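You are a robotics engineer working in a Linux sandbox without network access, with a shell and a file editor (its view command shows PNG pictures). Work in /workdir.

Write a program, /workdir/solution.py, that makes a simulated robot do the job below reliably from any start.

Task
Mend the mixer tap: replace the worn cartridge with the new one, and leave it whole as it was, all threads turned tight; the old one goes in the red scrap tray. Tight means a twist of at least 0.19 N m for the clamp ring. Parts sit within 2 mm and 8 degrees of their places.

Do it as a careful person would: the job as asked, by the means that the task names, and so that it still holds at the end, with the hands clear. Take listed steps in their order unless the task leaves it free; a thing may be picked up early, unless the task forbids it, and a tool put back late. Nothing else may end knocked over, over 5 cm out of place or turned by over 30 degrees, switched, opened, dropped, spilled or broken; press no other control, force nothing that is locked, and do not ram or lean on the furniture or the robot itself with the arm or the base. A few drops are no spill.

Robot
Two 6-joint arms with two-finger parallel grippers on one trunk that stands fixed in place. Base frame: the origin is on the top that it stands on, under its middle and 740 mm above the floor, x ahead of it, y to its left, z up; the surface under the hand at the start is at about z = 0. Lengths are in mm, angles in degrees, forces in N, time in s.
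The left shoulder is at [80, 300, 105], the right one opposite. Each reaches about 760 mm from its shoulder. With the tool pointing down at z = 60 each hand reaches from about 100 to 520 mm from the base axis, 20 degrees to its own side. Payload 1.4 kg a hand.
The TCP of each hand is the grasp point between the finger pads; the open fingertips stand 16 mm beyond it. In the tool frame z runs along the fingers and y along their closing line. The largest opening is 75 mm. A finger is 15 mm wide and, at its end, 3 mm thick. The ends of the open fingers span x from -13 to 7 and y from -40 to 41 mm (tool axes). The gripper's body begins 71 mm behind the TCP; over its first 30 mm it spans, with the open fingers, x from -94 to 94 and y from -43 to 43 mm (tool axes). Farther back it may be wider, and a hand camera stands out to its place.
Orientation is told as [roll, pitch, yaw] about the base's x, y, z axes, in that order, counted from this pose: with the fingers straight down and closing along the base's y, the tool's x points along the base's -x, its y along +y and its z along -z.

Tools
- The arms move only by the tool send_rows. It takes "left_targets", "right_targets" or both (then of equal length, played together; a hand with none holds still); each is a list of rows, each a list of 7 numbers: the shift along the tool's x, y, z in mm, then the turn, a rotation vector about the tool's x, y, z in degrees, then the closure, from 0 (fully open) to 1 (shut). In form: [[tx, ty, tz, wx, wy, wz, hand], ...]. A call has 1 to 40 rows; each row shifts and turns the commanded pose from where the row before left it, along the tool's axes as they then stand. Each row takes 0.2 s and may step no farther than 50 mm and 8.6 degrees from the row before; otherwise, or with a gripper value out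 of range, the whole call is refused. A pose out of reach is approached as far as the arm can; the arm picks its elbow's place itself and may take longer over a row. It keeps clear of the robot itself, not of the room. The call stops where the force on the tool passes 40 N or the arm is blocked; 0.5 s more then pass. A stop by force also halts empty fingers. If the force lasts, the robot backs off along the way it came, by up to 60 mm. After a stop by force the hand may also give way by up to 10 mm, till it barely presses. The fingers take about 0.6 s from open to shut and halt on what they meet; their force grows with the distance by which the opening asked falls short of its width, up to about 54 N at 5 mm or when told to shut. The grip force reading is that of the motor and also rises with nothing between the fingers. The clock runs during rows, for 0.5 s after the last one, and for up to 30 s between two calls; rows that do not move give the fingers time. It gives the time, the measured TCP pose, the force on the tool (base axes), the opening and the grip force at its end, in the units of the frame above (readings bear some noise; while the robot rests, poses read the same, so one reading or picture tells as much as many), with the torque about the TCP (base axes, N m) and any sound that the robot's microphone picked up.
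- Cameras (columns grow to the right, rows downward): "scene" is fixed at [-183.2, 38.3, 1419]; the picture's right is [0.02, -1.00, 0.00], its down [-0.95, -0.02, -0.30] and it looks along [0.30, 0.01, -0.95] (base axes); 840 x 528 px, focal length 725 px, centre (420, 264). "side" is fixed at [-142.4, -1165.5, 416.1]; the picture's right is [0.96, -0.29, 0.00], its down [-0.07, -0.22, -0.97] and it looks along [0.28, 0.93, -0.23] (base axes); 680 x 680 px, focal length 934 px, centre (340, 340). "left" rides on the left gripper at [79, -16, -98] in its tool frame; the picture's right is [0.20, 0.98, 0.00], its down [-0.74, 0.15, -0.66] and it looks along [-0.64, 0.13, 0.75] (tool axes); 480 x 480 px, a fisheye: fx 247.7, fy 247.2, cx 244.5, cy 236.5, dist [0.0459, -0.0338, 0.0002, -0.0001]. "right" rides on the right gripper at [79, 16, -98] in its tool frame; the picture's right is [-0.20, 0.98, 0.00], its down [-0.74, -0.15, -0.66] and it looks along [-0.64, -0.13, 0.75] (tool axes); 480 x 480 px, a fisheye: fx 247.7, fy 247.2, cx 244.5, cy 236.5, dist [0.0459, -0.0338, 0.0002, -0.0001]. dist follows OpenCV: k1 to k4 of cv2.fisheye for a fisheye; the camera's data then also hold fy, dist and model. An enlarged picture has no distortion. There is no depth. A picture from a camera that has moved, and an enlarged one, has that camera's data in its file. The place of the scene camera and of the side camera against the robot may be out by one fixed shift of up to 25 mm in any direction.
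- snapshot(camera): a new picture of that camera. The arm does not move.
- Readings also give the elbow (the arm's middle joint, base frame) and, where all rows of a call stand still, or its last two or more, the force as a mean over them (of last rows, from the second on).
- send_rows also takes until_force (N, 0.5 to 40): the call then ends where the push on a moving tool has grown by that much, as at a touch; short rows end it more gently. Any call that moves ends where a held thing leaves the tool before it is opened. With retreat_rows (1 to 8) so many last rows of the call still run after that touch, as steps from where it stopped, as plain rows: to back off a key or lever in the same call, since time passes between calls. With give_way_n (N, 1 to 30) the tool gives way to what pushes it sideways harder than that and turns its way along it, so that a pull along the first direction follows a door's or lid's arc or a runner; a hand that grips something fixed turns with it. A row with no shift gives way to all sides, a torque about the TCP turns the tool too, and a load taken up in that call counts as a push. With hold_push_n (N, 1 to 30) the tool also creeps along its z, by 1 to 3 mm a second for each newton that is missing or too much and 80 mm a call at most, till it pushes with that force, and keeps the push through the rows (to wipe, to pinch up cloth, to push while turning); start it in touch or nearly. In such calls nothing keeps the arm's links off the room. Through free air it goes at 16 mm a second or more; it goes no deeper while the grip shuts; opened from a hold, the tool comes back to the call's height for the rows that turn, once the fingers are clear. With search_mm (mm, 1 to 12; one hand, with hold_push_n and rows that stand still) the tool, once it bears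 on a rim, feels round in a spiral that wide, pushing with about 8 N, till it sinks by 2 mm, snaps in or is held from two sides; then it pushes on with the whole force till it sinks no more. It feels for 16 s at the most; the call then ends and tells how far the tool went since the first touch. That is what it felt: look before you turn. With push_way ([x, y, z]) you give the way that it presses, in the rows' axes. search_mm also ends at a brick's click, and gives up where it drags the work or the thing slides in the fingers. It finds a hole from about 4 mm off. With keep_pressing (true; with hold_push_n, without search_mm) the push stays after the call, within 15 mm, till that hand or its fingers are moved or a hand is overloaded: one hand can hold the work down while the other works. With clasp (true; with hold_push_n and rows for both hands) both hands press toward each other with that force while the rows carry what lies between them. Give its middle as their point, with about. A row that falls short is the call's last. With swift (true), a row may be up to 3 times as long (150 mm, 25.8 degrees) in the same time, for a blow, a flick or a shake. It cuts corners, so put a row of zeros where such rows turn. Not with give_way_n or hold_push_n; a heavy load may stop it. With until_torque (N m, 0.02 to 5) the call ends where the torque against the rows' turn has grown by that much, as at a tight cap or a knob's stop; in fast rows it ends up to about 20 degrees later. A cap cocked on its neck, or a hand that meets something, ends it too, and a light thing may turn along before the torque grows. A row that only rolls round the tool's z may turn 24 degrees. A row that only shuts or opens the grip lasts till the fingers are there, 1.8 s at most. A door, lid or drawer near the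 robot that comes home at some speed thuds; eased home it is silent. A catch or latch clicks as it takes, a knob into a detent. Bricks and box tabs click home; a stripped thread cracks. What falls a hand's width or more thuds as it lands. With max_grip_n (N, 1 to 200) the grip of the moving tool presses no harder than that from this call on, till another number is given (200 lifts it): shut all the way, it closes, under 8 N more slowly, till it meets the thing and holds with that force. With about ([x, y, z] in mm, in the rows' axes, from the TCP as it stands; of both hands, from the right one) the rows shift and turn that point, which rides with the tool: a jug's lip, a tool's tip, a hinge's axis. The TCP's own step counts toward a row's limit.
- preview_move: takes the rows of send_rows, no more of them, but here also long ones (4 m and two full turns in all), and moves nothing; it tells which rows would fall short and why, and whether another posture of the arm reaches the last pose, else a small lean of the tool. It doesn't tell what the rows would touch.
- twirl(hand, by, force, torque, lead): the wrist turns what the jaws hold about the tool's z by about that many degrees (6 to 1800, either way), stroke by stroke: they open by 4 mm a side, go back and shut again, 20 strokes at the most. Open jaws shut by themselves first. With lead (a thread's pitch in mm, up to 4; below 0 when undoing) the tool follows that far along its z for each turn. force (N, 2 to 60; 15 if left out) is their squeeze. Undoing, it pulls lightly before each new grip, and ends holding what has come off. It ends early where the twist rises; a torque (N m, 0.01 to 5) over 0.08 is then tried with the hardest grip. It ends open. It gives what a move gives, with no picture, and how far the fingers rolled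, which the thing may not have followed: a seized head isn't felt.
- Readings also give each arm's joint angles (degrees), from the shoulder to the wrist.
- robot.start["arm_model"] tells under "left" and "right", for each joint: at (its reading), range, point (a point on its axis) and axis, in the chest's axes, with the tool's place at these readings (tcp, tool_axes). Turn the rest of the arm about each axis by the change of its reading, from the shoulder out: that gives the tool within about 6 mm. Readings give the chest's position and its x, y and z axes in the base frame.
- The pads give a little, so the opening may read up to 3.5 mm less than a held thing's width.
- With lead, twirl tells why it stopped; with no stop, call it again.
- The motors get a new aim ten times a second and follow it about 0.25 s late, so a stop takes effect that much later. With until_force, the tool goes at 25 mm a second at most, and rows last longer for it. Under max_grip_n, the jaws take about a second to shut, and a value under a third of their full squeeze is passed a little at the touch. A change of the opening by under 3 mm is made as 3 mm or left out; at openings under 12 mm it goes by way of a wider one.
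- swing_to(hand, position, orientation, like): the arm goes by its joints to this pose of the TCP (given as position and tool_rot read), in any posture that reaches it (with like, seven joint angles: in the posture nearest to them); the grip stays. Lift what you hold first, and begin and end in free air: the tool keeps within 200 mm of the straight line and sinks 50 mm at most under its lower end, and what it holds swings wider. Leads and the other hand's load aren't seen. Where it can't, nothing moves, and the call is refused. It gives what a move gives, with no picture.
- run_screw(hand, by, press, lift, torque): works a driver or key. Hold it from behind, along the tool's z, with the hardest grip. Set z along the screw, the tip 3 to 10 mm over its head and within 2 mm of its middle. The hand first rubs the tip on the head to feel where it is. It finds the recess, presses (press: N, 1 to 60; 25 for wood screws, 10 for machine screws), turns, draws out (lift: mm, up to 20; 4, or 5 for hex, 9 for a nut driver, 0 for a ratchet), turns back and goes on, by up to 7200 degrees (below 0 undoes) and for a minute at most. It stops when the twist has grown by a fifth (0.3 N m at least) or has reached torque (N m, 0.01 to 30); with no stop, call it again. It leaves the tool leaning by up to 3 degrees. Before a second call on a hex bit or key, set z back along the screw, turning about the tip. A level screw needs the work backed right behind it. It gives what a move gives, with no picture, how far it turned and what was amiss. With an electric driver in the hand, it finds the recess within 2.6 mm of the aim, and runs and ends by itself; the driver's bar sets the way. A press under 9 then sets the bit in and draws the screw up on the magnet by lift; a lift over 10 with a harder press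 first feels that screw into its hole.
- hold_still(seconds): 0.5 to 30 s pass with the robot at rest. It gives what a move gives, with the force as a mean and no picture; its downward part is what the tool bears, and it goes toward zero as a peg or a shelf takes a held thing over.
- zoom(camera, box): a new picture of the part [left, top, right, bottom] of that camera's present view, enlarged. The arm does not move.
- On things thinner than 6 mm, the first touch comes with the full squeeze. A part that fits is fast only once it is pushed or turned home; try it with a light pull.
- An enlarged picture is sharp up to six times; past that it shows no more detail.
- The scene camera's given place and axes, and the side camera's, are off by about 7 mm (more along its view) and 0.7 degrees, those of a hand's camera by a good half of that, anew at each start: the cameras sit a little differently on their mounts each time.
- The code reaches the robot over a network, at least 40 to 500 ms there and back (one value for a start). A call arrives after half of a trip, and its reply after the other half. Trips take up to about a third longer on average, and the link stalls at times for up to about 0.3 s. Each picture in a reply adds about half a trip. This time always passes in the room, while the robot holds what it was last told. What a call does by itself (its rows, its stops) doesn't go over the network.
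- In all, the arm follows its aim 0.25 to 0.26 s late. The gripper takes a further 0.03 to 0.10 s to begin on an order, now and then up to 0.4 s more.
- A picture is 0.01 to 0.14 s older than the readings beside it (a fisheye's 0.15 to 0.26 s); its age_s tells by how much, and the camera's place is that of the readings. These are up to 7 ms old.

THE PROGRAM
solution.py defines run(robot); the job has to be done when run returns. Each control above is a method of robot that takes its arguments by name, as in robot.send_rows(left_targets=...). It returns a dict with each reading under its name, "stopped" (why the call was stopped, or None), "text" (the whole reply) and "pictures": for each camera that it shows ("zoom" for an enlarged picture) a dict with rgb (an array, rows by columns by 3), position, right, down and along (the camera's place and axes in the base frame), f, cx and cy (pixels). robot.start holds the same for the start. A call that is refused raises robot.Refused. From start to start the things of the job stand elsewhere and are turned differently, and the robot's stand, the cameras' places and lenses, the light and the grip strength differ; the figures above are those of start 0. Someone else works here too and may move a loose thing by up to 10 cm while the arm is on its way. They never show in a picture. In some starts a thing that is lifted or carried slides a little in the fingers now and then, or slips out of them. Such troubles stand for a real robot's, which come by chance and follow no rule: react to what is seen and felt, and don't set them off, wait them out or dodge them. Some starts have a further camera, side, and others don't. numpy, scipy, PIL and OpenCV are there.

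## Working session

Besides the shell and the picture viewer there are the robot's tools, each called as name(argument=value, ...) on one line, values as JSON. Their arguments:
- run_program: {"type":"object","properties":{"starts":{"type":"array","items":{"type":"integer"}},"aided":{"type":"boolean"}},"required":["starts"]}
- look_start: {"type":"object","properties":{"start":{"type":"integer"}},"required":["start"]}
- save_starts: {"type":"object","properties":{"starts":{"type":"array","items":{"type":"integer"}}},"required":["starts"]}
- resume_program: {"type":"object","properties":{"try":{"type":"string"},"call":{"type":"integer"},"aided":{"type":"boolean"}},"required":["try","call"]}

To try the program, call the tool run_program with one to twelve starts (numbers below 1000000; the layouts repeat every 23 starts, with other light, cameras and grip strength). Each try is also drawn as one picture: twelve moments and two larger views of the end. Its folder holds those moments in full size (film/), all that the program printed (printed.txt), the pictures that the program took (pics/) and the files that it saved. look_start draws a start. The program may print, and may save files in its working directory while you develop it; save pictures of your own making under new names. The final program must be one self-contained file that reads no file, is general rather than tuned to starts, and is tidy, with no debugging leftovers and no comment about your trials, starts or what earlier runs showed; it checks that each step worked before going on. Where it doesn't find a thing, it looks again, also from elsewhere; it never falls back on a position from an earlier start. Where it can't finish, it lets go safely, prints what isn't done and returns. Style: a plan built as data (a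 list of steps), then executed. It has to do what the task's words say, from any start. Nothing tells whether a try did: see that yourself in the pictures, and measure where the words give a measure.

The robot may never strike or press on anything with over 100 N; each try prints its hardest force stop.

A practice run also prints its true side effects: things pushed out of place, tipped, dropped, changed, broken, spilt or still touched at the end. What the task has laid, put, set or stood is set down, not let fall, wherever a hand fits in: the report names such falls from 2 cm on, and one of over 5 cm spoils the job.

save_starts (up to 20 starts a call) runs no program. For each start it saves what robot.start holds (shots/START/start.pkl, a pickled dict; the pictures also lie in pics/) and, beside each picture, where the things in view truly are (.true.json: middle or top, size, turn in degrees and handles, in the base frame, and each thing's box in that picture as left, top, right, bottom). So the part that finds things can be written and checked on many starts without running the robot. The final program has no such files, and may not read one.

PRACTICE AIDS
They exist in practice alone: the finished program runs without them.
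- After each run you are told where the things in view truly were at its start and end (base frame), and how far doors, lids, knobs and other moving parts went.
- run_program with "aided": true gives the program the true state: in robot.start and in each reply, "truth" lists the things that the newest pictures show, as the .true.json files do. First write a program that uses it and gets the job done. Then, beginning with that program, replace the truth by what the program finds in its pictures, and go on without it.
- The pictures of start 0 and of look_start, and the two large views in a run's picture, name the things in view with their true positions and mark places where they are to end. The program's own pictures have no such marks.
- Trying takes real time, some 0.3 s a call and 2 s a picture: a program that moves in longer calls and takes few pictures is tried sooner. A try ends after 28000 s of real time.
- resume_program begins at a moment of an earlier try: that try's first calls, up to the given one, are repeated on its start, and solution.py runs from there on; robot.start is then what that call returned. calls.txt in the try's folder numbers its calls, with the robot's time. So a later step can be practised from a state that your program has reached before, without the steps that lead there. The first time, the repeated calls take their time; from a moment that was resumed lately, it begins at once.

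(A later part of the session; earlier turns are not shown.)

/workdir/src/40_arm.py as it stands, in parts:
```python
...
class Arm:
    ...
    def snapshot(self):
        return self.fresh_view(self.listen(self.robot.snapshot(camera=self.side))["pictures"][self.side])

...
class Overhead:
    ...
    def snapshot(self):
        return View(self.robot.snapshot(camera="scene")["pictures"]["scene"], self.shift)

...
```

run_program(starts=[230,232,234,235,237,239,241,244,246,248,250,252], aided=false)

```text
start 230: the program ran to its end; ended at 979 s after 562 calls; force stops 0; side effects: none; picture: runs/040_start230/film.png
truly, at the start (base frame, mm): mixer tap body middle [343.0, -104.0, 58.0], turned -99.0 degrees; new cartridge middle [141.0, -197.0, 30.0], turned 145.0 degrees; dome cover middle [370.0, -108.0, 113.0], turned -99.0 degrees; tap lever middle [343.0, -104.0, 146.0], turned -99.0 degrees; scrap top [331.0, -265.0, 12.0], turned 91.0 degrees; red scrap tray middle [331.0, -265.0, 22.0], turned 91.0 degrees; mixer tap board middle [330.0, -120.0, 12.0], turned -90.0 degrees; mixer tap leaflet middle [639.0, 257.0, 133.0], turned -90.0 degrees; green t-shirt middle [361.0, -602.0, 32.0], its own corners (two of the hem, then the upper outer ends) [[365.0, -681.0, 1.0], [357.0, -609.0, 1.0], [459.0, -553.0, 1.0], [284.0, -657.0, 1.0]], the middle of its top edge [383.0, -518.0, 5.0], 20% lying open
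truly, at the end (base frame, mm): mixer tap body middle [344.0, -104.0, 58.0], turned -99.0 degrees; new cartridge middle [371.0, -108.0, 116.0], turned -99.0 degrees; dome cover middle [371.0, -108.0, 113.0], turned -99.0 degrees; tap lever middle [344.0, -104.0, 146.0], turned -99.0 degrees; worn cartridge middle [337.0, -263.0, 42.0], turned -89.0 degrees; scrap top [336.0, -264.0, 12.0], turned 91.0 degrees; mixer tap leaflet middle [639.0, 257.0, 133.0], turned -90.0 degrees; green t-shirt middle [361.0, -602.0, 32.0], its own corners (two of the hem, then the upper outer ends) [[365.0, -681.0, 1.0], [357.0, -609.0, 1.0], [459.0, -553.0, 1.0], [284.0, -657.0, 1.0]], the middle of its top edge [383.0, -518.0, 5.0], 20% lying open; mixer tap board middle [330.0, -120.0, 12.0], turned -90.0 degrees
The tap is mended and the worn cartridge is in the scrap tray.

start 232: the program ran to its end; ended at 966 s after 543 calls; force stops 0; side effects: none; picture: runs/040_start232/film.png
truly, at the start (base frame, mm): mixer tap body middle [238.0, -155.0, 58.0], turned -96.0 degrees; new cartridge middle [379.0, -219.0, 38.0], turned -122.0 degrees; dome cover middle [265.0, -158.0, 113.0], turned -96.0 degrees; tap lever middle [238.0, -155.0, 146.0], turned -96.0 degrees; scrap top [343.0, -403.0, 12.0], turned -94.0 degrees; red scrap tray middle [343.0, -403.0, 22.0], turned -94.0 degrees; mixer tap board middle [316.0, -206.0, 12.0], turned -94.0 degrees; mixer tap leaflet middle [636.0, 152.0, 133.0], turned -91.0 degrees; green t-shirt middle [361.0, -702.0, 32.0], its own corners (two of the hem, then the upper outer ends) [[365.0, -781.0, 1.0], [357.0, -709.0, 1.0], [459.0, -653.0, 1.0], [284.0, -757.0, 1.0]], the middle of its top edge [383.0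, -618.0, 5.0], 20% lying open
truly, at the end (base frame, mm): mixer tap body middle [239.0, -154.0, 58.0], turned -97.0 degrees; new cartridge middle [266.0, -157.0, 116.0], turned -97.0 degrees; dome cover middle [266.0, -157.0, 113.0], turned -97.0 degrees; tap lever middle [239.0, -154.0, 146.0], turned -96.0 degrees; worn cartridge middle [351.0, -407.0, 42.0], turned -109.0 degrees; scrap top [347.0, -405.0, 12.0], turned -94.0 degrees; mixer tap leaflet middle [636.0, 152.0, 133.0], turned -91.0 degrees; green t-shirt middle [361.0, -702.0, 32.0], its own corners (two of the hem, then the upper outer ends) [[365.0, -781.0, 1.0], [357.0, -709.0, 1.0], [459.0, -653.0, 1.0], [284.0, -757.0, 1.0]], the middle of its top edge [383.0, -618.0, 5.0], 20% lying open; red scrap tray middle [347.0, -405.0, 22.0], turned -94.0 degrees
The tap is mended and the worn cartridge is in the scrap tray.

start 234: the program ran to its end; ended at 1077 s after 546 calls; force stops 0; side effects: none; picture: runs/040_start234/film.png
truly, at the start (base frame, mm): mixer tap body middle [293.0, -97.0, 58.0], turned -95.0 degrees; new cartridge middle [155.0, -119.0, 30.0], turned -138.0 degrees; dome cover middle [320.0, -100.0, 113.0], turned -95.0 degrees; tap lever middle [293.0, -97.0, 146.0], turned -95.0 degrees; scrap top [322.0, -288.0, 12.0], turned 48.0 degrees; red scrap tray middle [322.0, -288.0, 22.0], turned 48.0 degrees; mixer tap board middle [338.0, -143.0, 12.0], turned -90.0 degrees; mixer tap leaflet middle [624.0, 261.0, 133.0], turned -92.0 degrees; green t-shirt middle [361.0, -602.0, 32.0], its own corners (two of the hem, then the upper outer ends) [[365.0, -681.0, 1.0], [357.0, -609.0, 1.0], [459.0, -553.0, 1.0], [284.0, -657.0, 1.0]],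 the middle of its top edge [383.0, -518.0, 5.0], 20% lying open; water purifier board middle [310.0, -30.0, -168.0], turned -90.0 degrees
truly, at the end (base frame, mm): mixer tap body middle [294.0, -97.0, 58.0], turned -95.0 degrees; new cartridge middle [321.0, -99.0, 116.0], turned -95.0 degrees; dome cover middle [321.0, -99.0, 113.0], turned -95.0 degrees; tap lever middle [294.0, -97.0, 146.0], turned -95.0 degrees; worn cartridge middle [332.0, -289.0, 42.0], turned -87.0 degrees; scrap top [328.0, -288.0, 12.0], turned 48.0 degrees; mixer tap leaflet middle [624.0, 261.0, 133.0], turned -92.0 degrees; green t-shirt middle [361.0, -602.0, 32.0], its own corners (two of the hem, then the upper outer ends) [[365.0, -681.0, 1.0], [357.0, -609.0, 1.0], [459.0, -553.0, 1.0], [284.0, -657.0, 1.0]], the middle of its top edge [383.0, -518.0, 5.0], 20% lying open; water purifier board middle [310.0, -30.0, -168.0], turned -90.0 degrees
The tap is mended and the worn cartridge is in the scrap tray.

start 235: the program ran to its end; ended at 936 s after 547 calls; force stops 0; side effects: none; picture: runs/040_start235/film.png
truly, at the start (base frame, mm): mixer tap body middle [334.0, 290.0, 58.0], turned -85.0 degrees; new cartridge middle [183.0, 144.0, 38.0], turned -45.0 degrees; dome cover middle [361.0, 292.0, 113.0], turned -85.0 degrees; tap lever middle [334.0, 290.0, 146.0], turned -85.0 degrees; scrap top [226.0, 26.0, 12.0], turned -144.0 degrees; green t-shirt middle [361.0, -302.0, 32.0], its own corners (two of the hem, then the upper outer ends) [[365.0, -381.0, 1.0], [357.0, -309.0, 1.0], [459.0, -253.0, 1.0], [284.0, -357.0, 1.0]], the middle of its top edge [383.0, -218.0, 5.0], 20% lying open; mixer tap board middle [302.0, 220.0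, 12.0], turned -92.0 degrees; water purifier board middle [310.0, 270.0, -168.0], turned -90.0 degrees; red scrap tray middle [226.0, 26.0, 22.0], turned -144.0 degrees; mixer tap leaflet middle [638.0, 563.0, 133.0], turned -86.0 degrees; packing board middle [310.0, 270.0, -296.0], turned 90.0 degrees
truly, at the end (base frame, mm): mixer tap body middle [335.0, 289.0, 58.0], turned -86.0 degrees; new cartridge middle [362.0, 291.0, 116.0], turned 94.0 degrees; dome cover middle [362.0, 291.0, 113.0], turned -97.0 degrees; tap lever middle [335.0, 290.0, 146.0], turned -86.0 degrees; worn cartridge middle [234.0, 10.0, 42.0], turned -145.0 degrees; scrap top [233.0, 15.0, 12.0], turned -144.0 degrees; green t-shirt middle [361.0, -302.0, 32.0], its own corners (two of the hem, then the upper outer ends) [[365.0, -381.0, 1.0], [357.0, -309.0, 1.0], [459.0, -253.0, 1.0], [284.0, -357.0, 1.0]], the middle of its top edge [383.0, -218.0, 5.0], 20% lying open; red scrap tray middle [233.0, 15.0, 22.0], turned -144.0 degrees
truly, parts that move: fold-out airer turns from 0 (shut) to 90 (open) degrees: 0 at the start, 0 to 0 on the way, 0 at the end
The tap is mended and the worn cartridge is in the scrap tray.

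start 237: the program ran to its end; ended at 927 s after 531 calls; force stops 0; side effects: none; picture: runs/040_start237/film.png
truly, at the start (base frame, mm): mixer tap body middle [322.0, -148.0, 58.0], turned -92.0 degrees; new cartridge middle [249.0, -277.0, 38.0], turned 145.0 degrees; dome cover middle [350.0, -149.0, 113.0], turned -92.0 degrees; tap lever middle [322.0, -148.0, 146.0], turned -92.0 degrees; scrap top [349.0, -368.0, 12.0], turned -87.0 degrees; red scrap tray middle [349.0, -368.0, 22.0], turned -87.0 degrees; mixer tap board middle [298.0, -175.0, 12.0], turned -87.0 degrees; mixer tap leaflet middle [634.0, 157.0, 133.0], turned -89.0 degrees; green t-shirt middle [361.0, -702.0, 32.0], its own corners (two of the hem, then the upper outer ends) [[365.0, -781.0, 1.0], [357.0, -709.0, 1.0], [459.0, -653.0, 1.0], [284.0, -757.0, 1.0]], the middle of its top edge [383.0, -618.0, 5.0], 20% lying open
truly, at the end (base frame, mm): mixer tap body middle [324.0, -148.0, 58.0], turned -92.0 degrees; new cartridge middle [351.0, -149.0, 116.0], turned 88.0 degrees; dome cover middle [351.0, -149.0, 113.0], turned -93.0 degrees; tap lever middle [324.0, -148.0, 146.0], turned -91.0 degrees; worn cartridge middle [355.0, -383.0, 42.0], turned -102.0 degrees; scrap top [351.0, -368.0, 12.0], turned -87.0 degrees; mixer tap leaflet middle [634.0, 157.0, 133.0], turned -89.0 degrees; green t-shirt middle [361.0, -702.0, 32.0], its own corners (two of the hem, then the upper outer ends) [[365.0, -781.0, 1.0], [357.0, -709.0, 1.0], [459.0, -653.0, 1.0], [284.0, -757.0, 1.0]], the middle of its top edge [383.0, -618.0, 5.0], 20% lying open
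The tap is mended and the worn cartridge is in the scrap tray.

start 239: the program ran to its end; ended at 933 s after 536 calls; force stops 0; side effects: none; picture: runs/040_start239/film.png
truly, at the start (base frame, mm): mixer tap body middle [286.0, -169.0, 58.0], turned -54.0 degrees; new cartridge middle [231.0, -398.0, 38.0], turned 27.0 degrees; dome cover middle [308.0, -152.0, 113.0], turned -54.0 degrees; tap lever middle [286.0, -169.0, 146.0], turned -54.0 degrees; scrap top [334.0, -408.0, 12.0], turned -91.0 degrees; red scrap tray middle [334.0, -408.0, 22.0], turned -91.0 degrees; mixer tap board middle [299.0, -212.0, 12.0], turned -91.0 degrees; mixer tap leaflet middle [650.0, 159.0, 133.0], turned -93.0 degrees; green t-shirt middle [361.0, -702.0, 32.0], its own corners (two of the hem, then the upper outer ends) [[365.0, -781.0, 1.0], [357.0, -709.0, 1.0], [459.0, -653.0, 1.0], [284.0, -757.0, 1.0]], the middle of its top edge [383.0, -618.0, 5.0], 20% lying open
truly, at the end (base frame, mm): mixer tap body middle [288.0, -166.0, 58.0], turned -55.0 degrees; new cartridge middle [310.0, -150.0, 116.0], turned 126.0 degrees; dome cover middle [310.0, -150.0, 113.0], turned -56.0 degrees; tap lever middle [288.0, -166.0, 146.0], turned -54.0 degrees; worn cartridge middle [337.0, -410.0, 42.0], turned -106.0 degrees; scrap top [335.0, -409.0, 12.0], turned -91.0 degrees; mixer tap leaflet middle [650.0, 159.0, 133.0], turned -93.0 degrees; green t-shirt middle [361.0, -702.0, 32.0], its own corners (two of the hem, then the upper outer ends) [[365.0, -781.0, 1.0], [357.0, -709.0, 1.0], [459.0, -653.0, 1.0], [284.0, -757.0, 1.0]], the middle of its top edge [383.0, -618.0, 5.0], 20% lying open; red scrap tray middle [335.0, -409.0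, 22.0], turned -91.0 degrees
truly, parts that move: fold-out airer turns from 0 (shut) to 90 (open) degrees: 0 at the start, 0 to 0 on the way, 0 at the end
The tap is mended and the worn cartridge is in the scrap tray.

start 241: the program ran to its end; ended at 922 s after 537 calls; force stops 0; side effects: none; picture: runs/040_start241/film.png
truly, at the start (base frame, mm): mixer tap body middle [326.0, -168.0, 58.0], turned -35.0 degrees; new cartridge middle [454.0, -422.0, 38.0], turned 30.0 degrees; dome cover middle [342.0, -146.0, 113.0], turned -35.0 degrees; tap lever middle [326.0, -168.0, 146.0], turned -35.0 degrees; scrap top [482.0, -314.0, 12.0], turned -130.0 degrees; red scrap tray middle [482.0, -314.0, 22.0], turned -130.0 degrees; mixer tap leaflet middle [354.0, 371.0, 133.0], turned -48.0 degrees; mixer tap board middle [413.0, -180.0, 12.0], turned -46.0 degrees; green t-shirt middle [751.0, -453.0, 32.0], its own corners (two of the hem, then the upper outer ends) [[811.0, -506.0, 1.0], [754.0, -461.0, 1.0], [786.0, -349.0, 1.0], [736.0, -547.0, 1.0]], the middle of its top edge [708.0, -378.0, 5.0], 20% lying open
truly, at the end (base frame, mm): mixer tap body middle [327.0, -169.0, 58.0], turned -35.0 degrees; new cartridge middle [343.0, -146.0, 116.0], turned 145.0 degrees; dome cover middle [343.0, -146.0, 113.0], turned -34.0 degrees; tap lever middle [327.0, -169.0, 146.0], turned -35.0 degrees; worn cartridge middle [488.0, -316.0, 42.0], turned -85.0 degrees; scrap top [483.0, -314.0, 12.0], turned -130.0 degrees; mixer tap leaflet middle [354.0, 371.0, 133.0], turned -48.0 degrees
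The tap is mended and the worn cartridge is in the scrap tray.

start 244: the program ran to its end; ended at 958 s after 537 calls; force stops 0; side effects: none; picture: runs/040_start244/film.png
truly, at the start (base frame, mm): mixer tap body middle [280.0, -112.0, 58.0], turned -121.0 degrees; new cartridge middle [377.0, -257.0, 38.0], turned -74.0 degrees; dome cover middle [303.0, -126.0, 113.0], turned -121.0 degrees; tap lever middle [280.0, -112.0, 146.0], turned -121.0 degrees; scrap top [261.0, -417.0, 12.0], turned 14.0 degrees; mixer tap board middle [333.0, -196.0, 12.0], turned -89.0 degrees; red scrap tray middle [261.0, -417.0, 22.0], turned 14.0 degrees; mixer tap leaflet middle [636.0, 165.0, 133.0], turned -90.0 degrees; green t-shirt middle [361.0, -702.0, 32.0], its own corners (two of the hem, then the upper outer ends) [[365.0, -781.0, 1.0], [357.0, -709.0, 1.0], [459.0, -653.0, 1.0], [284.0, -757.0, 1.0]], the middle of its top edge [383.0, -618.0, 5.0], 20% lying open
truly, at the end (base frame, mm): mixer tap body middle [282.0, -116.0, 58.0], turned -118.0 degrees; new cartridge middle [306.0, -129.0, 116.0], turned -119.0 degrees; dome cover middle [306.0, -129.0, 113.0], turned -99.0 degrees; tap lever middle [282.0, -116.0, 146.0], turned -118.0 degrees; worn cartridge middle [264.0, -422.0, 42.0], turned 148.0 degrees; scrap top [262.0, -417.0, 12.0], turned 14.0 degrees; mixer tap leaflet middle [636.0, 165.0, 133.0], turned -90.0 degrees; red scrap tray middle [262.0, -417.0, 22.0], turned 14.0 degrees; green t-shirt middle [361.0, -702.0, 32.0], its own corners (two of the hem, then the upper outer ends) [[365.0, -781.0, 1.0], [357.0, -709.0, 1.0], [459.0, -653.0, 1.0], [284.0, -757.0, 1.0]], the middle of its top edge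 [383.0, -618.0, 5.0], 20% lying open
truly, parts that move: fold-out airer turns from 0 (shut) to 90 (open) degrees: 0 at the start, 0 to 0 on the way, 0 at the end
The tap is mended and the worn cartridge is in the scrap tray.

start 246: the program ran to its end; ended at 1006 s after 553 calls; force stops 0; side effects: none; picture: runs/040_start246/film.png
truly, at the start (base frame, mm): mixer tap body middle [302.0, -81.0, 58.0], turned -21.0 degrees; new cartridge middle [435.0, -189.0, 38.0], turned -18.0 degrees; dome cover middle [312.0, -55.0, 113.0], turned -21.0 degrees; tap lever middle [302.0, -81.0, 146.0], turned -21.0 degrees; scrap top [299.0, -318.0, 10.0], turned 40.0 degrees; mixer tap leaflet middle [354.0, 364.0, 133.0], turned -46.0 degrees; red scrap tray middle [298.0, -319.0, 19.0], turned 40.0 degrees; mixer tap board middle [373.0, -138.0, 12.0], turned -48.0 degrees; water purifier board middle [311.0, -85.0, -168.0], turned -45.0 degrees; green t-shirt middle [751.0, -453.0, 32.0], its own corners (two of the hem, then the upper outer ends) [[811.0, -506.0, 1.0], [754.0, -461.0, 1.0], [786.0, -349.0, 1.0], [736.0, -547.0, 1.0]], the middle of its top edge [708.0, -378.0, 5.0], 20% lying open
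truly, at the end (base frame, mm): mixer tap body middle [305.0, -81.0, 58.0], turned -20.0 degrees; new cartridge middle [315.0, -55.0, 116.0], turned -20.0 degrees; dome cover middle [315.0, -55.0, 113.0], turned 26.0 degrees; tap lever middle [305.0, -81.0, 146.0], turned -20.0 degrees; worn cartridge middle [302.0, -323.0, 40.0], turned -95.0 degrees; scrap top [298.0, -319.0, 9.0], turned 40.0 degrees; mixer tap leaflet middle [354.0, 364.0, 133.0], turned -46.0 degrees; mixer tap board middle [374.0, -138.0, 12.0], turned -48.0 degrees
The tap is mended and the worn cartridge is in the scrap tray.

start 248: the program ran to its end; ended at 1082 s after 589 calls; force stops 0; side effects: none; picture: runs/040_start248/film.png
truly, at the start (base frame, mm): mixer tap body middle [247.0, -138.0, 58.0], turned -88.0 degrees; new cartridge middle [364.0, -263.0, 38.0], turned -110.0 degrees; dome cover middle [275.0, -137.0, 113.0], turned -88.0 degrees; tap lever middle [247.0, -138.0, 146.0], turned -88.0 degrees; scrap top [204.0, -432.0, 12.0], turned 158.0 degrees; mixer tap board middle [311.0, -210.0, 12.0], turned -91.0 degrees; red scrap tray middle [204.0, -432.0, 22.0], turned 158.0 degrees; mixer tap leaflet middle [651.0, 217.0, 133.0], turned -90.0 degrees; green t-shirt middle [361.0, -652.0, 32.0], its own corners (two of the hem, then the upper outer ends) [[365.0, -731.0, 1.0], [357.0, -659.0, 1.0], [459.0, -603.0, 1.0], [284.0, -707.0, 1.0]], the middle of its top edge [383.0, -568.0, 5.0], 20% lying open
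truly, at the end (base frame, mm): mixer tap body middle [248.0, -138.0, 58.0], turned -88.0 degrees; new cartridge middle [276.0, -137.0, 116.0], turned -88.0 degrees; dome cover middle [276.0, -137.0, 113.0], turned -104.0 degrees; tap lever middle [248.0, -138.0, 146.0], turned -88.0 degrees; worn cartridge middle [205.0, -438.0, 42.0], turned -142.0 degrees; scrap top [206.0, -434.0, 12.0], turned 158.0 degrees; mixer tap leaflet middle [651.0, 217.0, 133.0], turned -90.0 degrees; red scrap tray middle [206.0, -434.0, 22.0], turned 158.0 degrees; green t-shirt middle [361.0, -652.0, 32.0], its own corners (two of the hem, then the upper outer ends) [[365.0, -731.0, 1.0], [357.0, -659.0, 1.0], [459.0, -603.0, 1.0], [284.0, -707.0, 1.0]], the middle of its top edge [383.0, -568.0, 5.0], 20% lying open
The tap is mended and the worn cartridge is in the scrap tray.

start 250: the program ran to its end; ended at 1110 s after 507 calls; force stops 1, the hardest at 40 N; side effects: none; picture: runs/040_start250/film.png
truly, at the start (base frame, mm): mixer tap body middle [245.0, -172.0, 58.0], turned -114.0 degrees; new cartridge middle [178.0, -388.0, 38.0], turned -162.0 degrees; dome cover middle [270.0, -183.0, 113.0], turned -114.0 degrees; tap lever middle [245.0, -172.0, 146.0], turned -114.0 degrees; scrap top [331.0, -406.0, 12.0], turned -98.0 degrees; mixer tap board middle [320.0, -207.0, 12.0], turned -98.0 degrees; red scrap tray middle [331.0, -406.0, 22.0], turned -98.0 degrees; mixer tap leaflet middle [635.0, 155.0, 133.0], turned -90.0 degrees; green t-shirt middle [361.0, -702.0, 32.0], its own corners (two of the hem, then the upper outer ends) [[365.0, -781.0, 1.0], [357.0, -709.0, 1.0], [459.0, -653.0, 1.0], [284.0, -757.0, 1.0]], the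 middle of its top edge [383.0, -618.0, 5.0], 20% lying open
truly, at the end (base frame, mm): mixer tap body middle [246.0, -173.0, 58.0], turned -114.0 degrees; new cartridge middle [271.0, -184.0, 116.0], turned -114.0 degrees; clamp ring middle [75.0, 10.0, 22.0], turned 153.0 degrees; dome cover middle [388.0, -276.0, 25.0], turned -145.0 degrees; tap lever middle [222.0, 18.0, 23.0], turned -119.0 degrees; worn cartridge middle [337.0, -410.0, 42.0], turned 157.0 degrees; green t-shirt middle [361.0, -702.0, 32.0], its own corners (two of the hem, then the upper outer ends) [[365.0, -781.0, 1.0], [357.0, -709.0, 1.0], [459.0, -653.0, 1.0], [284.0, -757.0, 1.0]], the middle of its top edge [383.0, -618.0, 5.0], 20% lying open; red scrap tray middle [334.0, -407.0, 22.0], turned -98.0 degrees
truly, parts that move: fold-out airer turns from 0 (shut) to 90 (open) degrees: 0 at the start, 0 to 0 on the way, 0 at the end
Could not set the clamp ring on: a pose is out of reach.
Not done: set the clamp ring on; tighten the clamp ring; put the dome cover on; put the lever on; move the hand clear.

start 252: the program ran to its end; ended at 960 s after 542 calls; force stops 0; side effects: none; picture: runs/040_start252/film.png
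truly, at the start (base frame, mm): mixer tap body middle [280.0, -106.0, 58.0], turned -105.0 degrees; new cartridge middle [290.0, -327.0, 38.0], turned 131.0 degrees; dome cover middle [307.0, -112.0, 113.0], turned -105.0 degrees; tap lever middle [280.0, -106.0, 146.0], turned -105.0 degrees; scrap top [370.0, -346.0, 12.0], turned -89.0 degrees; red scrap tray middle [370.0, -346.0, 22.0], turned -89.0 degrees; mixer tap board middle [325.0, -152.0, 12.0], turned -89.0 degrees; mixer tap leaflet middle [638.0, 212.0, 133.0], turned -85.0 degrees; green t-shirt middle [361.0, -652.0, 32.0], its own corners (two of the hem, then the upper outer ends) [[365.0, -731.0, 1.0], [357.0, -659.0, 1.0], [459.0, -603.0, 1.0], [284.0, -707.0, 1.0]], the middle of its top edge [383.0, -568.0, 5.0], 20% lying open
truly, at the end (base frame, mm): mixer tap body middle [282.0, -105.0, 58.0], turned -105.0 degrees; new cartridge middle [309.0, -111.0, 116.0], turned -104.0 degrees; dome cover middle [308.0, -112.0, 113.0], turned -105.0 degrees; tap lever middle [282.0, -105.0, 146.0], turned -105.0 degrees; worn cartridge middle [383.0, -350.0, 42.0], turned 167.0 degrees; scrap top [376.0, -347.0, 12.0], turned -89.0 degrees; mixer tap leaflet middle [638.0, 212.0, 133.0], turned -85.0 degrees; green t-shirt middle [361.0, -652.0, 32.0], its own corners (two of the hem, then the upper outer ends) [[365.0, -731.0, 1.0], [357.0, -659.0, 1.0], [459.0, -603.0, 1.0], [284.0, -707.0, 1.0]], the middle of its top edge [383.0, -568.0, 5.0], 20% lying open
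The tap is mended and the worn cartridge is in the scrap tray.
```

View /workdir/runs/040_start250/film.png

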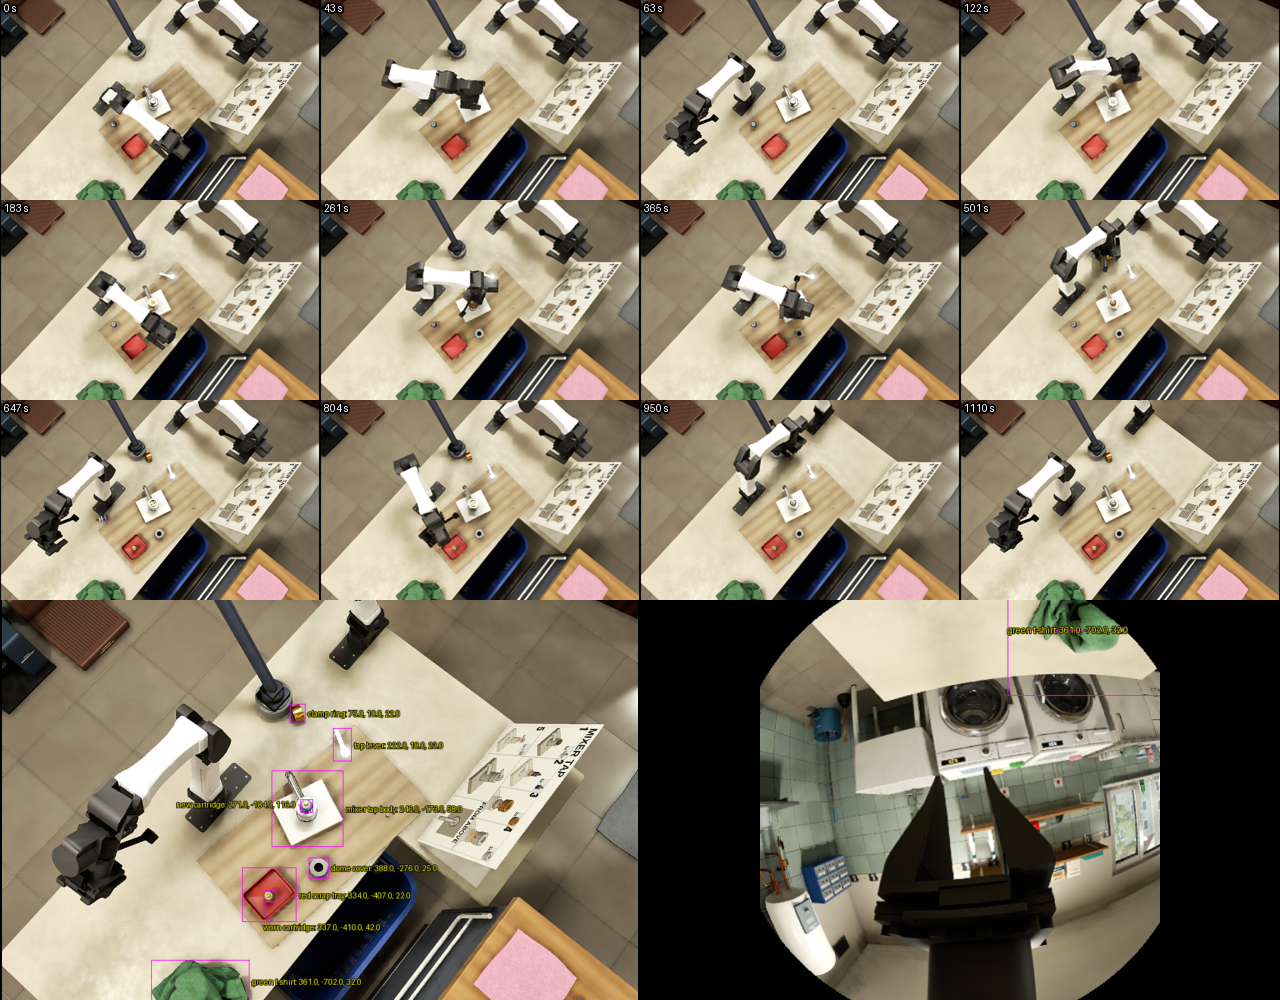

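```bash
cd /workdir && ls runs/040_start250 runs/040_start250/pics | head -30; ls runs/040_start250/pics | wc -l; sed -n '330,510p' runs/040_start250/calls.txt | cut -c1-150
```

```text
runs/040_start250:
calls.txt
film
film.png
pics
printed.txt
solution.py

runs/040_start250/pics:
000_left.json
000_left.png
000_right.json
000_right.png
000_scene.json
000_scene.png
000_side.json
000_side.png
001_scene.json
001_scene.png
002_zoom.json
002_zoom.png
008_zoom.json
008_zoom.png
009_right.json
009_right.png
010_right.json
010_right.png
011_zoom.json
011_zoom.png
014_right.json
306
330 694.1 s send_rows
331 694.5 s zoom
332 695.4 s preview_move
333 702.1 s send_rows
334 702.4 s zoom
335 705.4 s send_rows
336 708.0 s send_rows
337 709.6 s send_rows
338 710.7 s swing_to
339 712.4 s send_rows
340 714.1 s send_rows
341 715.6 s send_rows
342 720.5 s send_rows
343 720.9 s zoom
344 724.4 s preview_move
345 726.0 s send_rows
346 735.0 s send_rows
347 736.6 s send_rows
348 737.0 s snapshot
349 737.8 s zoom
350 741.0 s send_rows
351 743.3 s send_rows
352 743.7 s snapshot
353 744.4 s zoom
354 745.3 s snapshot
355 746.0 s zoom
356 749.2 s send_rows
357 751.9 s send_rows
358 754.6 s send_rows
359 756.2 s send_rows
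360 758.7 s send_rows
361 759.1 s zoom
362 760.2 s preview_move
363 769.6 s send_rows
364 771.7 s send_rows
365 772.0 s zoom
366 775.1 s send_rows
367 777.6 s send_rows
368 779.3 s send_rows
369 780.3 s swing_to
370 782.0 s send_rows
371 783.7 s send_rows
372 785.4 s send_rows
373 791.9 s send_rows
374 792.3 s zoom
375 795.2 s preview_move
376 797.1 s send_rows
377 804.2 s send_rows
378 804.6 s snapshot
379 805.2 s zoom
380 806.2 s preview_move
381 807.6 s send_rows
382 816.6 s send_rows
383 819.1 s send_rows
384 819.5 s snapshot
385 820.2 s zoom
386 823.4 s send_rows
387 825.4 s send_rows
388 825.8 s snapshot
389 826.4 s zoom
390 829.6 s send_rows
391 831.3 s send_rows
392 834.0 s send_rows
393 834.4 s zoom
394 842.2 s send_rows
395 842.6 s snapshot
396 843.3 s zoom
397 846.4 s send_rows
398 849.1 s send_rows
399 849.5 s snapshot
400 850.1 s zoom
401 852.5 s send_rows
402 854.4 s send_rows
403 856.0 s send_rows
404 857.7 s send_rows
405 859.4 s send_rows
406 861.1 s send_rows
407 862.8 s send_rows
408 864.5 s send_rows
409 866.0 s send_rows
410 867.5 s send_rows
411 869.0 s send_rows
412 869.3 s snapshot
413 870.0 s zoom
414 873.0 s send_rows
415 874.7 s send_rows
416 875.1 s snapshot
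417 875.8 s zoom
418 877.9 s send_rows
419 879.0 s swing_to
420 883.9 s send_rows
421 890.4 s send_rows
422 891.9 s send_rows
423 893.4 s send_rows
424 895.1 s send_rows
425 904.2 s send_rows
426 906.7 s send_rows
427 907.0 s zoom
428 909.6 s zoom
429 919.4 s send_rows
430 920.5 s swing_to
431 922.1 s send_rows
432 923.2 s swing_to
433 924.9 s send_rows
434 926.7 s send_rows
435 927.8 s swing_to
436 929.7 s send_rows
437 931.4 s send_rows
438 932.5 s swing_to
439 935.9 s send_rows
440 936.2 s zoom
441 938.9 s zoom
442 950.1 s send_rows
443 951.2 s swing_to
444 952.9 s send_rows
445 954.0 s swing_to
446 955.6 s send_rows
447 957.3 s send_rows
448 958.4 s swing_to
449 960.7 s send_rows
450 962.5 s send_rows
451 963.7 s swing_to
452 967.2 s send_rows
453 967.5 s zoom
454 970.1 s zoom
455 980.8 s send_rows
456 981.8 s swing_to
457 983.5 s send_rows
458 984.6 s swing_to
459 986.2 s send_rows
460 988.0 s send_rows
461 989.1 s swing_to
462 991.2 s send_rows
463 992.9 s send_rows
464 994.0 s swing_to
465 997.5 s send_rows
466 997.9 s zoom
467 1001.0 s zoom
468 1013.0 s send_rows
469 1014.1 s swing_to
470 1015.8 s send_rows
471 1016.9 s swing_to
472 1018.5 s send_rows
473 1020.2 s send_rows
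474 1021.2 s swing_to
475 1023.1 s send_rows
476 1025.0 s send_rows
477 1026.2 s swing_to
478 1029.5 s send_rows
479 1029.8 s zoom
480 1032.8 s zoom
481 1045.1 s send_rows
482 1046.2 s swing_to
483 1047.8 s send_rows
484 1048.9 s swing_to
485 1050.6 s send_rows
486 1052.3 s send_rows
487 1053.3 s swing_to
488 1054.8 s send_rows
489 1056.7 s send_rows
490 1057.8 s swing_to
491 1061.2 s send_rows
492 1061.5 s zoom
493 1064.4 s zoom
494 1077.2 s send_rows
495 1078.2 s swing_to
496 1079.9 s send_rows
497 1080.9 s swing_to
498 1082.6 s send_rows
499 1084.4 s send_rows
500 1085.5 s swing_to
501 1087.0 s send_rows
502 1088.1 s swing_to
503 1090.2 s send_rows
504 1091.3 s swing_to
505 1099.3 s send_rows
506 1108.3 s send_rows
507 1110.0 s send_rows
```

```bash
cd /workdir && sed -n '225,332p' runs/040_start250/calls.txt | awk '{printf "%s:%s:%s  ", $1,$2,$4} END{print ""}'; ls runs/040_start250/pics/*.png | sed 's/.*\///' | awk -F_ '$1>=235 && $1<=345' | tr '\n' ' '; cat dev/sheet.py; cat dev/b.sh; sed -n 1,200p dev/hooks.py
```

```text
225:532.4:zoom  226:535.5:send_rows  227:537.2:send_rows  228:538.7:send_rows  229:540.2:send_rows  230:541.9:send_rows  231:543.6:send_rows  232:545.3:send_rows  233:547.0:send_rows  234:548.6:send_rows  235:550.4:send_rows  236:552.0:send_rows  237:553.7:send_rows  238:554.1:zoom  239:561.6:send_rows  240:562.0:snapshot  241:562.7:zoom  242:566.1:send_rows  243:566.4:zoom  244:570.0:send_rows  245:572.6:send_rows  246:574.3:send_rows  247:575.4:swing_to  248:577.1:send_rows  249:577.4:snapshot  250:578.1:zoom  251:579.1:preview_move  252:580.5:send_rows  253:587.9:send_rows  254:588.3:snapshot  255:588.9:zoom  256:589.9:preview_move  257:590.3:preview_move  258:590.7:preview_move  259:591.1:preview_move  260:591.4:preview_move  261:591.8:preview_move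  262:592.2:preview_move  263:593.7:send_rows  264:597.4:send_rows  265:597.8:snapshot  266:598.4:zoom  267:601.6:send_rows  268:603.7:send_rows  269:604.1:snapshot  270:604.8:zoom  271:608.0:send_rows  272:610.7:send_rows  273:612.4:send_rows  274:614.1:send_rows  275:617.6:send_rows  276:619.3:send_rows  277:626.8:send_rows  278:627.2:zoom  279:628.6:zoom  280:642.0:send_rows  281:646.8:send_rows  282:647.2:snapshot  283:652.6:send_rows  284:653.0:zoom  285:656.0:preview_move  286:656.4:preview_move  287:656.8:preview_move  288:657.2:preview_move  289:657.5:preview_move  290:658.0:preview_move  291:658.4:preview_move  292:658.8:preview_move  293:659.1:preview_move  294:659.5:preview_move  295:659.9:preview_move  296:660.3:preview_move  297:660.8:preview_move  298:661.1:preview_move  299:661.5:preview_move  300:661.9:preview_move  301:662.3:preview_move  302:662.7:preview_move  303:663.1:preview_move  304:663.5:preview_move  305:663.9:preview_move  306:664.2:preview_move  307:664.6:preview_move  308:665.0:preview_move  309:665.4:preview_move  310:665.8:preview_move  311:666.2:preview_move  312:666.6:preview_move  313:667.0:preview_move  314:667.4:preview_move  315:667.8:preview_move  316:668.1:preview_move  317:668.5:preview_move  318:670.0:send_rows  319:674.3:send_rows  320:674.7:snapshot  321:675.3:zoom  322:678.3:send_rows  323:680.6:send_rows  324:681.0:snapshot  325:681.7:zoom  326:684.6:send_rows  327:687.3:send_rows  328:690.0:send_rows  329:691.6:send_rows  330:694.1:send_rows  331:694.5:zoom  332:695.4:preview_move  
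236_scene.png 238_zoom.png 239_zoom.png 241_zoom.png 242_zoom.png 245_zoom.png 246_zoom.png 248_zoom.png 249_zoom.png 252_zoom.png 253_zoom.png 258_right.png 259_zoom.png 263_right.png 264_zoom.png 277_zoom.png 280_right.png 281_zoom.png 283_zoom.png 289_right.png 290_zoom.png 294_right.png 295_zoom.png 306_right.png 307_zoom.png 310_right.png 311_zoom.png 320_zoom.png 321_zoom.png 324_scene.png 326_zoom.png import sys,glob,cv2,numpy as np,os
# sheet.py out cols size files...
out,cols,size=sys.argv[1],int(sys.argv[2]),int(sys.argv[3]); I=[]
for f in sys.argv[4:]:
    im=cv2.imread(f); s=size/max(im.shape[:2]); im=cv2.resize(im,None,fx=s,fy=s,interpolation=cv2.INTER_AREA if s<1 else cv2.INTER_CUBIC)
    cv2.putText(im,os.path.basename(f)[:-4],(3,14),0,.45,(0,255,255),1); I.append(im)
H=max(i.shape[0] for i in I)
I=[np.pad(i,((0,H-i.shape[0]),(0,size-i.shape[1]),(0,0))) for i in I]
while len(I)%cols: I.append(I[0]*0)
cv2.imwrite(out,np.vstack([np.hstack(I[j:j+cols]) for j in range(0,len(I),cols)]))
# usage: b.sh runner.py ["('run',k)"]
cd /workdir; { cat src/*.py | grep -v '^    job = Job(robot)$'; cat dev/hooks.py; echo "RESUME=${2:-None}"; [ -z "$1" ] || cat "$1"; } > solution.py; python3 -m py_compile solution.py
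import os, pickle, time, copy, traceback
OUT=open('log.txt','w'); FITS=open('fits.pkl','wb'); NFIT=[0]; T0=time.time()
np.set_printoptions(precision=1,suppress=True,linewidth=200)
def say(*a): print(*a,file=OUT,flush=True)
def truth(r): return {t['name']:t for t in r['truth']}
def show(a,tag=''):
    r=a.reply; say(tag,'| t',r['clock'],a.tool.p,'F',a.reading('wrist_force'),'T',r[a.side+'_wrist_torque'],'w',a.width,a.reading('grasp_force'),(r['stopped'] or '')[:260], *[l for l in r['text'].split('\n') if not l.startswith(('left_','right_','chest','clock','stopped')) and 'allow a turn' not in l])
def log_fit(tag,views,fit,before,after):
    NFIT[0]+=1; say('  #%d'%NFIT[0],tag,'%.2f'%fit.share,'n',fit.points,'moved',before.twist_to(after))
    o=fit.outlines[-1]; im=o.view.rgb[:,:,::-1].copy()
    if len(o.at):
        for u,d in zip(o.at,o.offsets(3)): cv2.circle(im,tuple(int(x) for x in np.round(u*8)),8,(0,255,0) if abs(d)<max(1,.22*o.scale) else (0,0,255),-1,cv2.LINE_AA,3)
    cv2.putText(im,'%s %.2f'%(tag,fit.share),(4,im.shape[0]-8),0,.6,(255,0,255),2)
    cv2.imwrite('fit%03d.jpg'%NFIT[0],im,[1,80])

class Counted:
    def __init__(s,robot,start=None): s._r=robot; s.n=0; s.start=start or robot.start; s.Refused=robot.Refused; s.seen={}
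    def __getattr__(s,k):
        f=getattr(s._r,k)
        def g(**kw):
            r=f(**kw); s.n+=1
            if k in('snapshot','zoom'):
                for t in r.get('truth',()):
                    if 'centre' in t and t['name'] in ('mixer tap body','new cartridge','worn cartridge','dome cover','tap lever','clamp ring','red scrap tray'):
                        v=np.r_[t['centre'],t['yaw'],t.get('tilt',0)]
                        if t['name'] not in s.seen or np.abs(v-s.seen[t['name']])[[0,1,2,4]].max()>3 : s.seen[t['name']]=v; say('      TRUE',s.n,t['name'],v)
            elif r.get('stopped') or 'heard' in r['text']: say('      call',s.n,k,r.get('stopped'),[l for l in r['text'].split('\n') if 'heard' in l])
            return r
        return g
def things(job): return dict(job.parts,body=job.body,tray=job.tray,board=job.board)
def save_state(job,k):
    P=lambda p: None if p is None else (p.p,p.R)
    d=dict(n=job.robot.n,k=k,side=job.arm.side,shift=job.overhead.shift,things={n:(p.place,P(p.pose)) for n,p in things(job).items()},
      arms={s:((a.offsets,a.sag),a.drift,a.aim,a.aim_known,P(a.mount),a.closure,{k:v for k,v in a.reply.items() if k not in('pictures','truth')}) for s,a in job.arms.items()},
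      grip=(P(job.grip.hand),job.grip.width,job.grip.gape,job.grip.attitudes),blocked=job.blocked,before=job.before is not None,first=job.first_places)
    pickle.dump(d,open('state%s.pkl'%k,'wb'))
    if k==0: pickle.dump(job.robot.start,open('start.pkl','wb'))
    if job.before is not None and not os.path.exists('before.pkl'): pickle.dump(job.before.rgb,open('before.pkl','wb'))
def load_state(robot,path,k):
    d=pickle.load(open(f'/workdir/runs/{path}/state{k}.pkl','rb')); st=pickle.load(open(f'/workdir/runs/{path}/start.pkl','rb')); pickle.dump(st,open('start.pkl','wb'))
    job=Job(Counted(robot,st)); job.robot.n=d['n']; P=lambda p: None if p is None else Pose(*p)
    job.arm=job.arms[d['side']]; job.overhead.shift=d['shift']
    for n,(pl,p) in d['things'].items(): t=things(job)[n]; t.place=pl; t.pose=P(p)
    for s,(o,dr,aim,kn,m,c,r) in d['arms'].items(): a=job.arms[s]; a.drift,a.aim,a.aim_known,a.mount,a.closure=dr,aim,kn,P(m),c; a.offsets,a.sag=o; a.take(r)
    job.first_places=d.get('first',[])
    if 'grip' in d:
        g=d['grip']; job.grip=Grip(P(g[0]),g[1],*((22.,() if g[2] is None else (g[2],)) if len(g)==3 else g[2:])); job.blocked=[b for b in d['blocked'] if len(b)==8]
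        if d['before']: job.before=View({**st['pictures']['scene'],'rgb':pickle.load(open(f'/workdir/runs/{path}/before.pkl','rb'))},job.overhead.shift)
    elif k==3: job.before=job.overhead.snapshot()
    return job
STEP=[0,0]
def dev_start(robot):
    if not RESUME: return Job(Counted(robot)),0
    job=load_state(robot,*RESUME); say('resumed',RESUME)
    if '_' in str(RESUME[1]): job.attempt(Job.recover)
    return job,int(str(RESUME[1]).split('_')[0])
def dev_step(job,k,what):
    STEP[:]=k,0; save_state(job,k); say('==',k,what,'call',job.robot.n,'real %.0f cpu %.0f'%(time.time()-T0,time.process_time()))
def dev_trouble(job,e):
    tag='%d_%d'%tuple(STEP); STEP[1]+=1
    STEP[1]<3 and print('TROUBLE',tag,e[:60]); say('TROUBLE',tag,e[:200],'call',job.robot.n); show(job.arm,'trouble'); save_state(job,tag)
```

```bash
cd /workdir && sed -n '165,226p' runs/040_start250/calls.txt | awk '{printf "%s:%s:%s  ", $1,$2,$4} END{print ""}'; F=$(ls runs/040_start250/pics/*.png | awk -F/ '{n=substr($NF,1,3)+0; if(n>=178 && n<=300) print}'); echo $F | wc -w; python3 dev/sheet.py v/s250.jpg 8 200 $F
```

```text
165:360.9:send_rows  166:361.2:snapshot  167:361.9:zoom  168:365.1:send_rows  169:367.8:send_rows  170:370.5:send_rows  171:372.3:send_rows  172:377.6:send_rows  173:379.5:send_rows  174:381.2:send_rows  175:386.5:send_rows  176:386.9:snapshot  177:387.6:zoom  178:390.7:send_rows  179:392.4:send_rows  180:397.7:send_rows  181:399.8:send_rows  182:400.9:send_rows  183:402.0:swing_to  184:405.3:send_rows  185:405.7:snapshot  186:406.4:zoom  187:408.6:send_rows  188:411.7:send_rows  189:413.2:send_rows  190:417.1:send_rows  191:417.5:snapshot  192:418.2:zoom  193:418.8:zoom  194:419.5:zoom  195:423.5:send_rows  196:423.9:zoom  197:425.6:zoom  198:434.1:send_rows  199:441.4:send_rows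  200:441.8:snapshot  201:449.2:send_rows  202:449.6:zoom  203:451.6:zoom  204:462.2:send_rows  205:462.6:zoom  206:463.9:zoom  207:473.9:send_rows  208:474.3:zoom  209:475.7:zoom  210:488.7:send_rows  211:489.1:zoom  212:490.0:zoom  213:501.1:send_rows  214:501.4:zoom  215:504.0:zoom  216:513.0:preview_move  217:514.7:send_rows  218:523.8:send_rows  219:524.9:send_rows  220:525.2:snapshot  221:525.9:zoom  222:529.2:send_rows  223:531.4:send_rows  224:531.8:snapshot  225:532.4:zoom  226:535.5:send_rows  
38
```

View /workdir/v/s250.jpg

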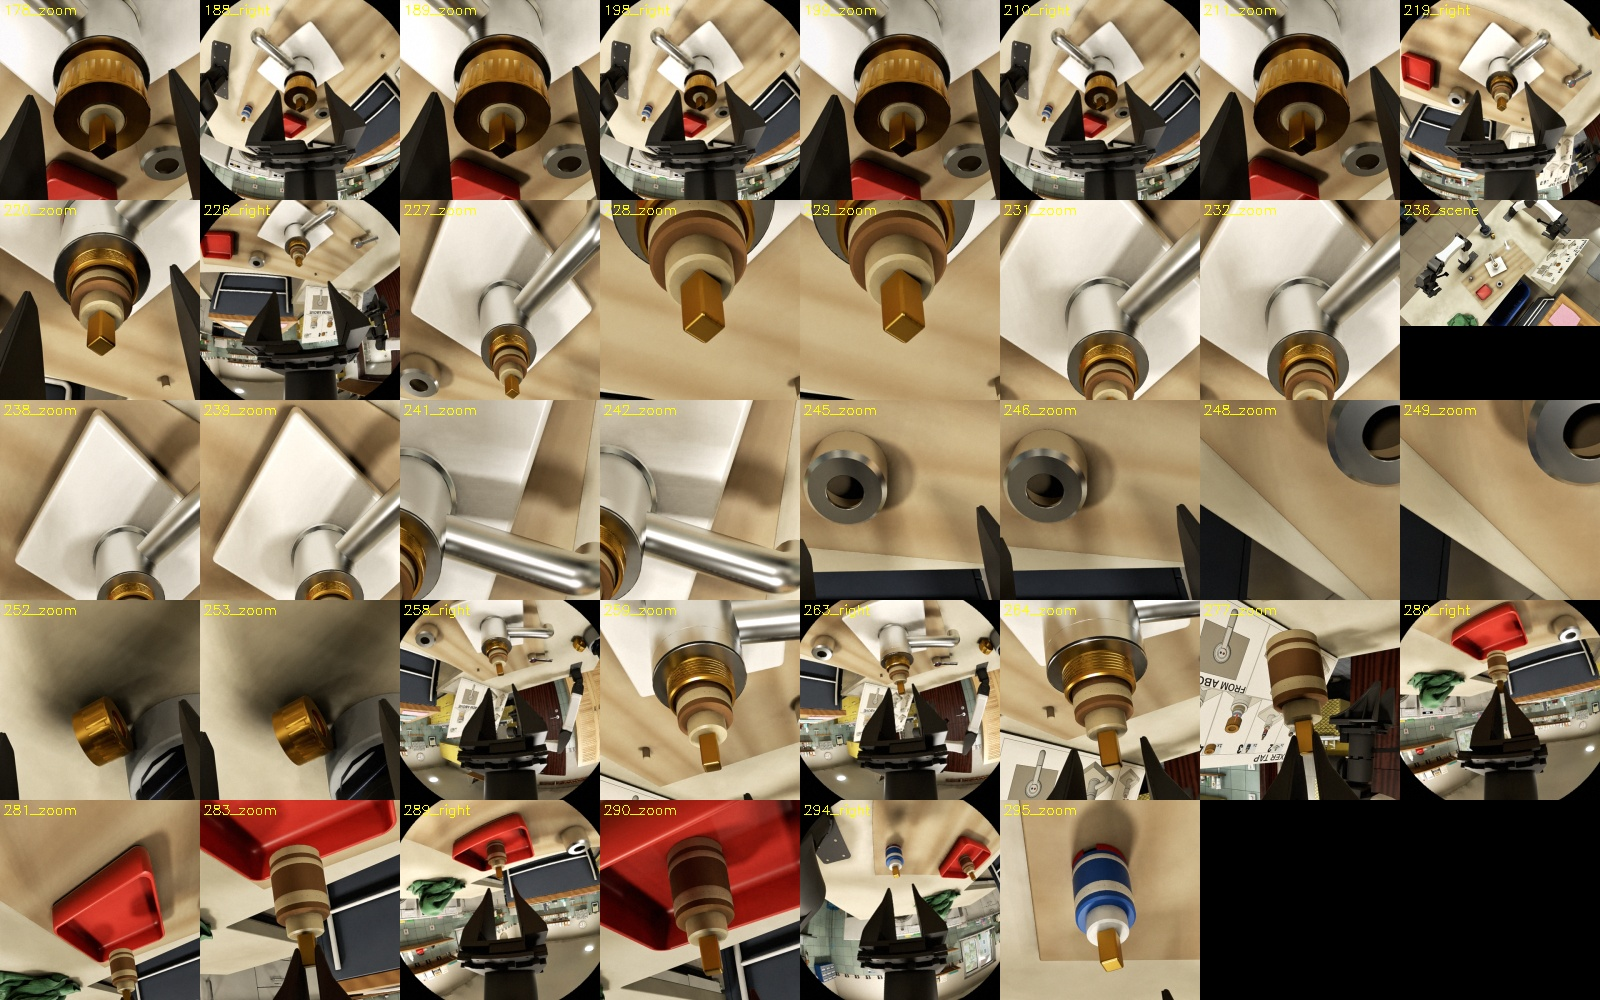

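```bash
cd /workdir && cp solution.py final_040.py && cat > solution.py <<'E'
import numpy as np
def run(robot):
    print(robot.start['text'][:1500])
    for cam in ('right','scene'):
        r=robot.snapshot(camera=cam)
        for t in r.get('truth',()):
            if 'ring' in t['name'] or 'body' in t['name']: print(cam,t['name'],t.get('centre'),t.get('tilt'))
E
grep -n "def unscrew" -A20 src/60_job.py
```

```text
267:    def unscrew(self, ring):
268-        """Turn the ring stroke by stroke, pulling lightly, until it lifts off its thread."""
269-        self.locate(ring)
270-        if ring.place != "tap":
271-            return
272-        arm, tilt = self.arm, self.ring_tilt(ring)
273-        for _ in range(18):
274-            self.take_ring(ring, -82, tilt)
275-            level = arm.tool.p[2]
276-            stopped = self.roll(164, rise=10)
277-            show(arm, "undone z %.2f rise %.1f" % (ring.pose.p[2], arm.tool.p[2] - level))  # DEV
278-            need(not stopped, stopped)
279-            free = arm.tool.p[2] - level > 5 and ring.pose.p[2] > RING_LOOSE - 1.5
280-            self.go(arm.goal.shifted(-Z * (13 if free else 9)), pace=3)
281-            ring.pose = raised(min(RING_LOOSE, ring.pose.p[2] + THREAD_PITCH / 2))
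282-            if free:
283-                return self.leave_ring(ring)
284-        raise Trouble("the clamp ring does not come off its thread")
285-
286-    def in_tray(self, part):
287-        middle = self.tray.pose.inv(self.world(part)(Z * part.height / 2))
```

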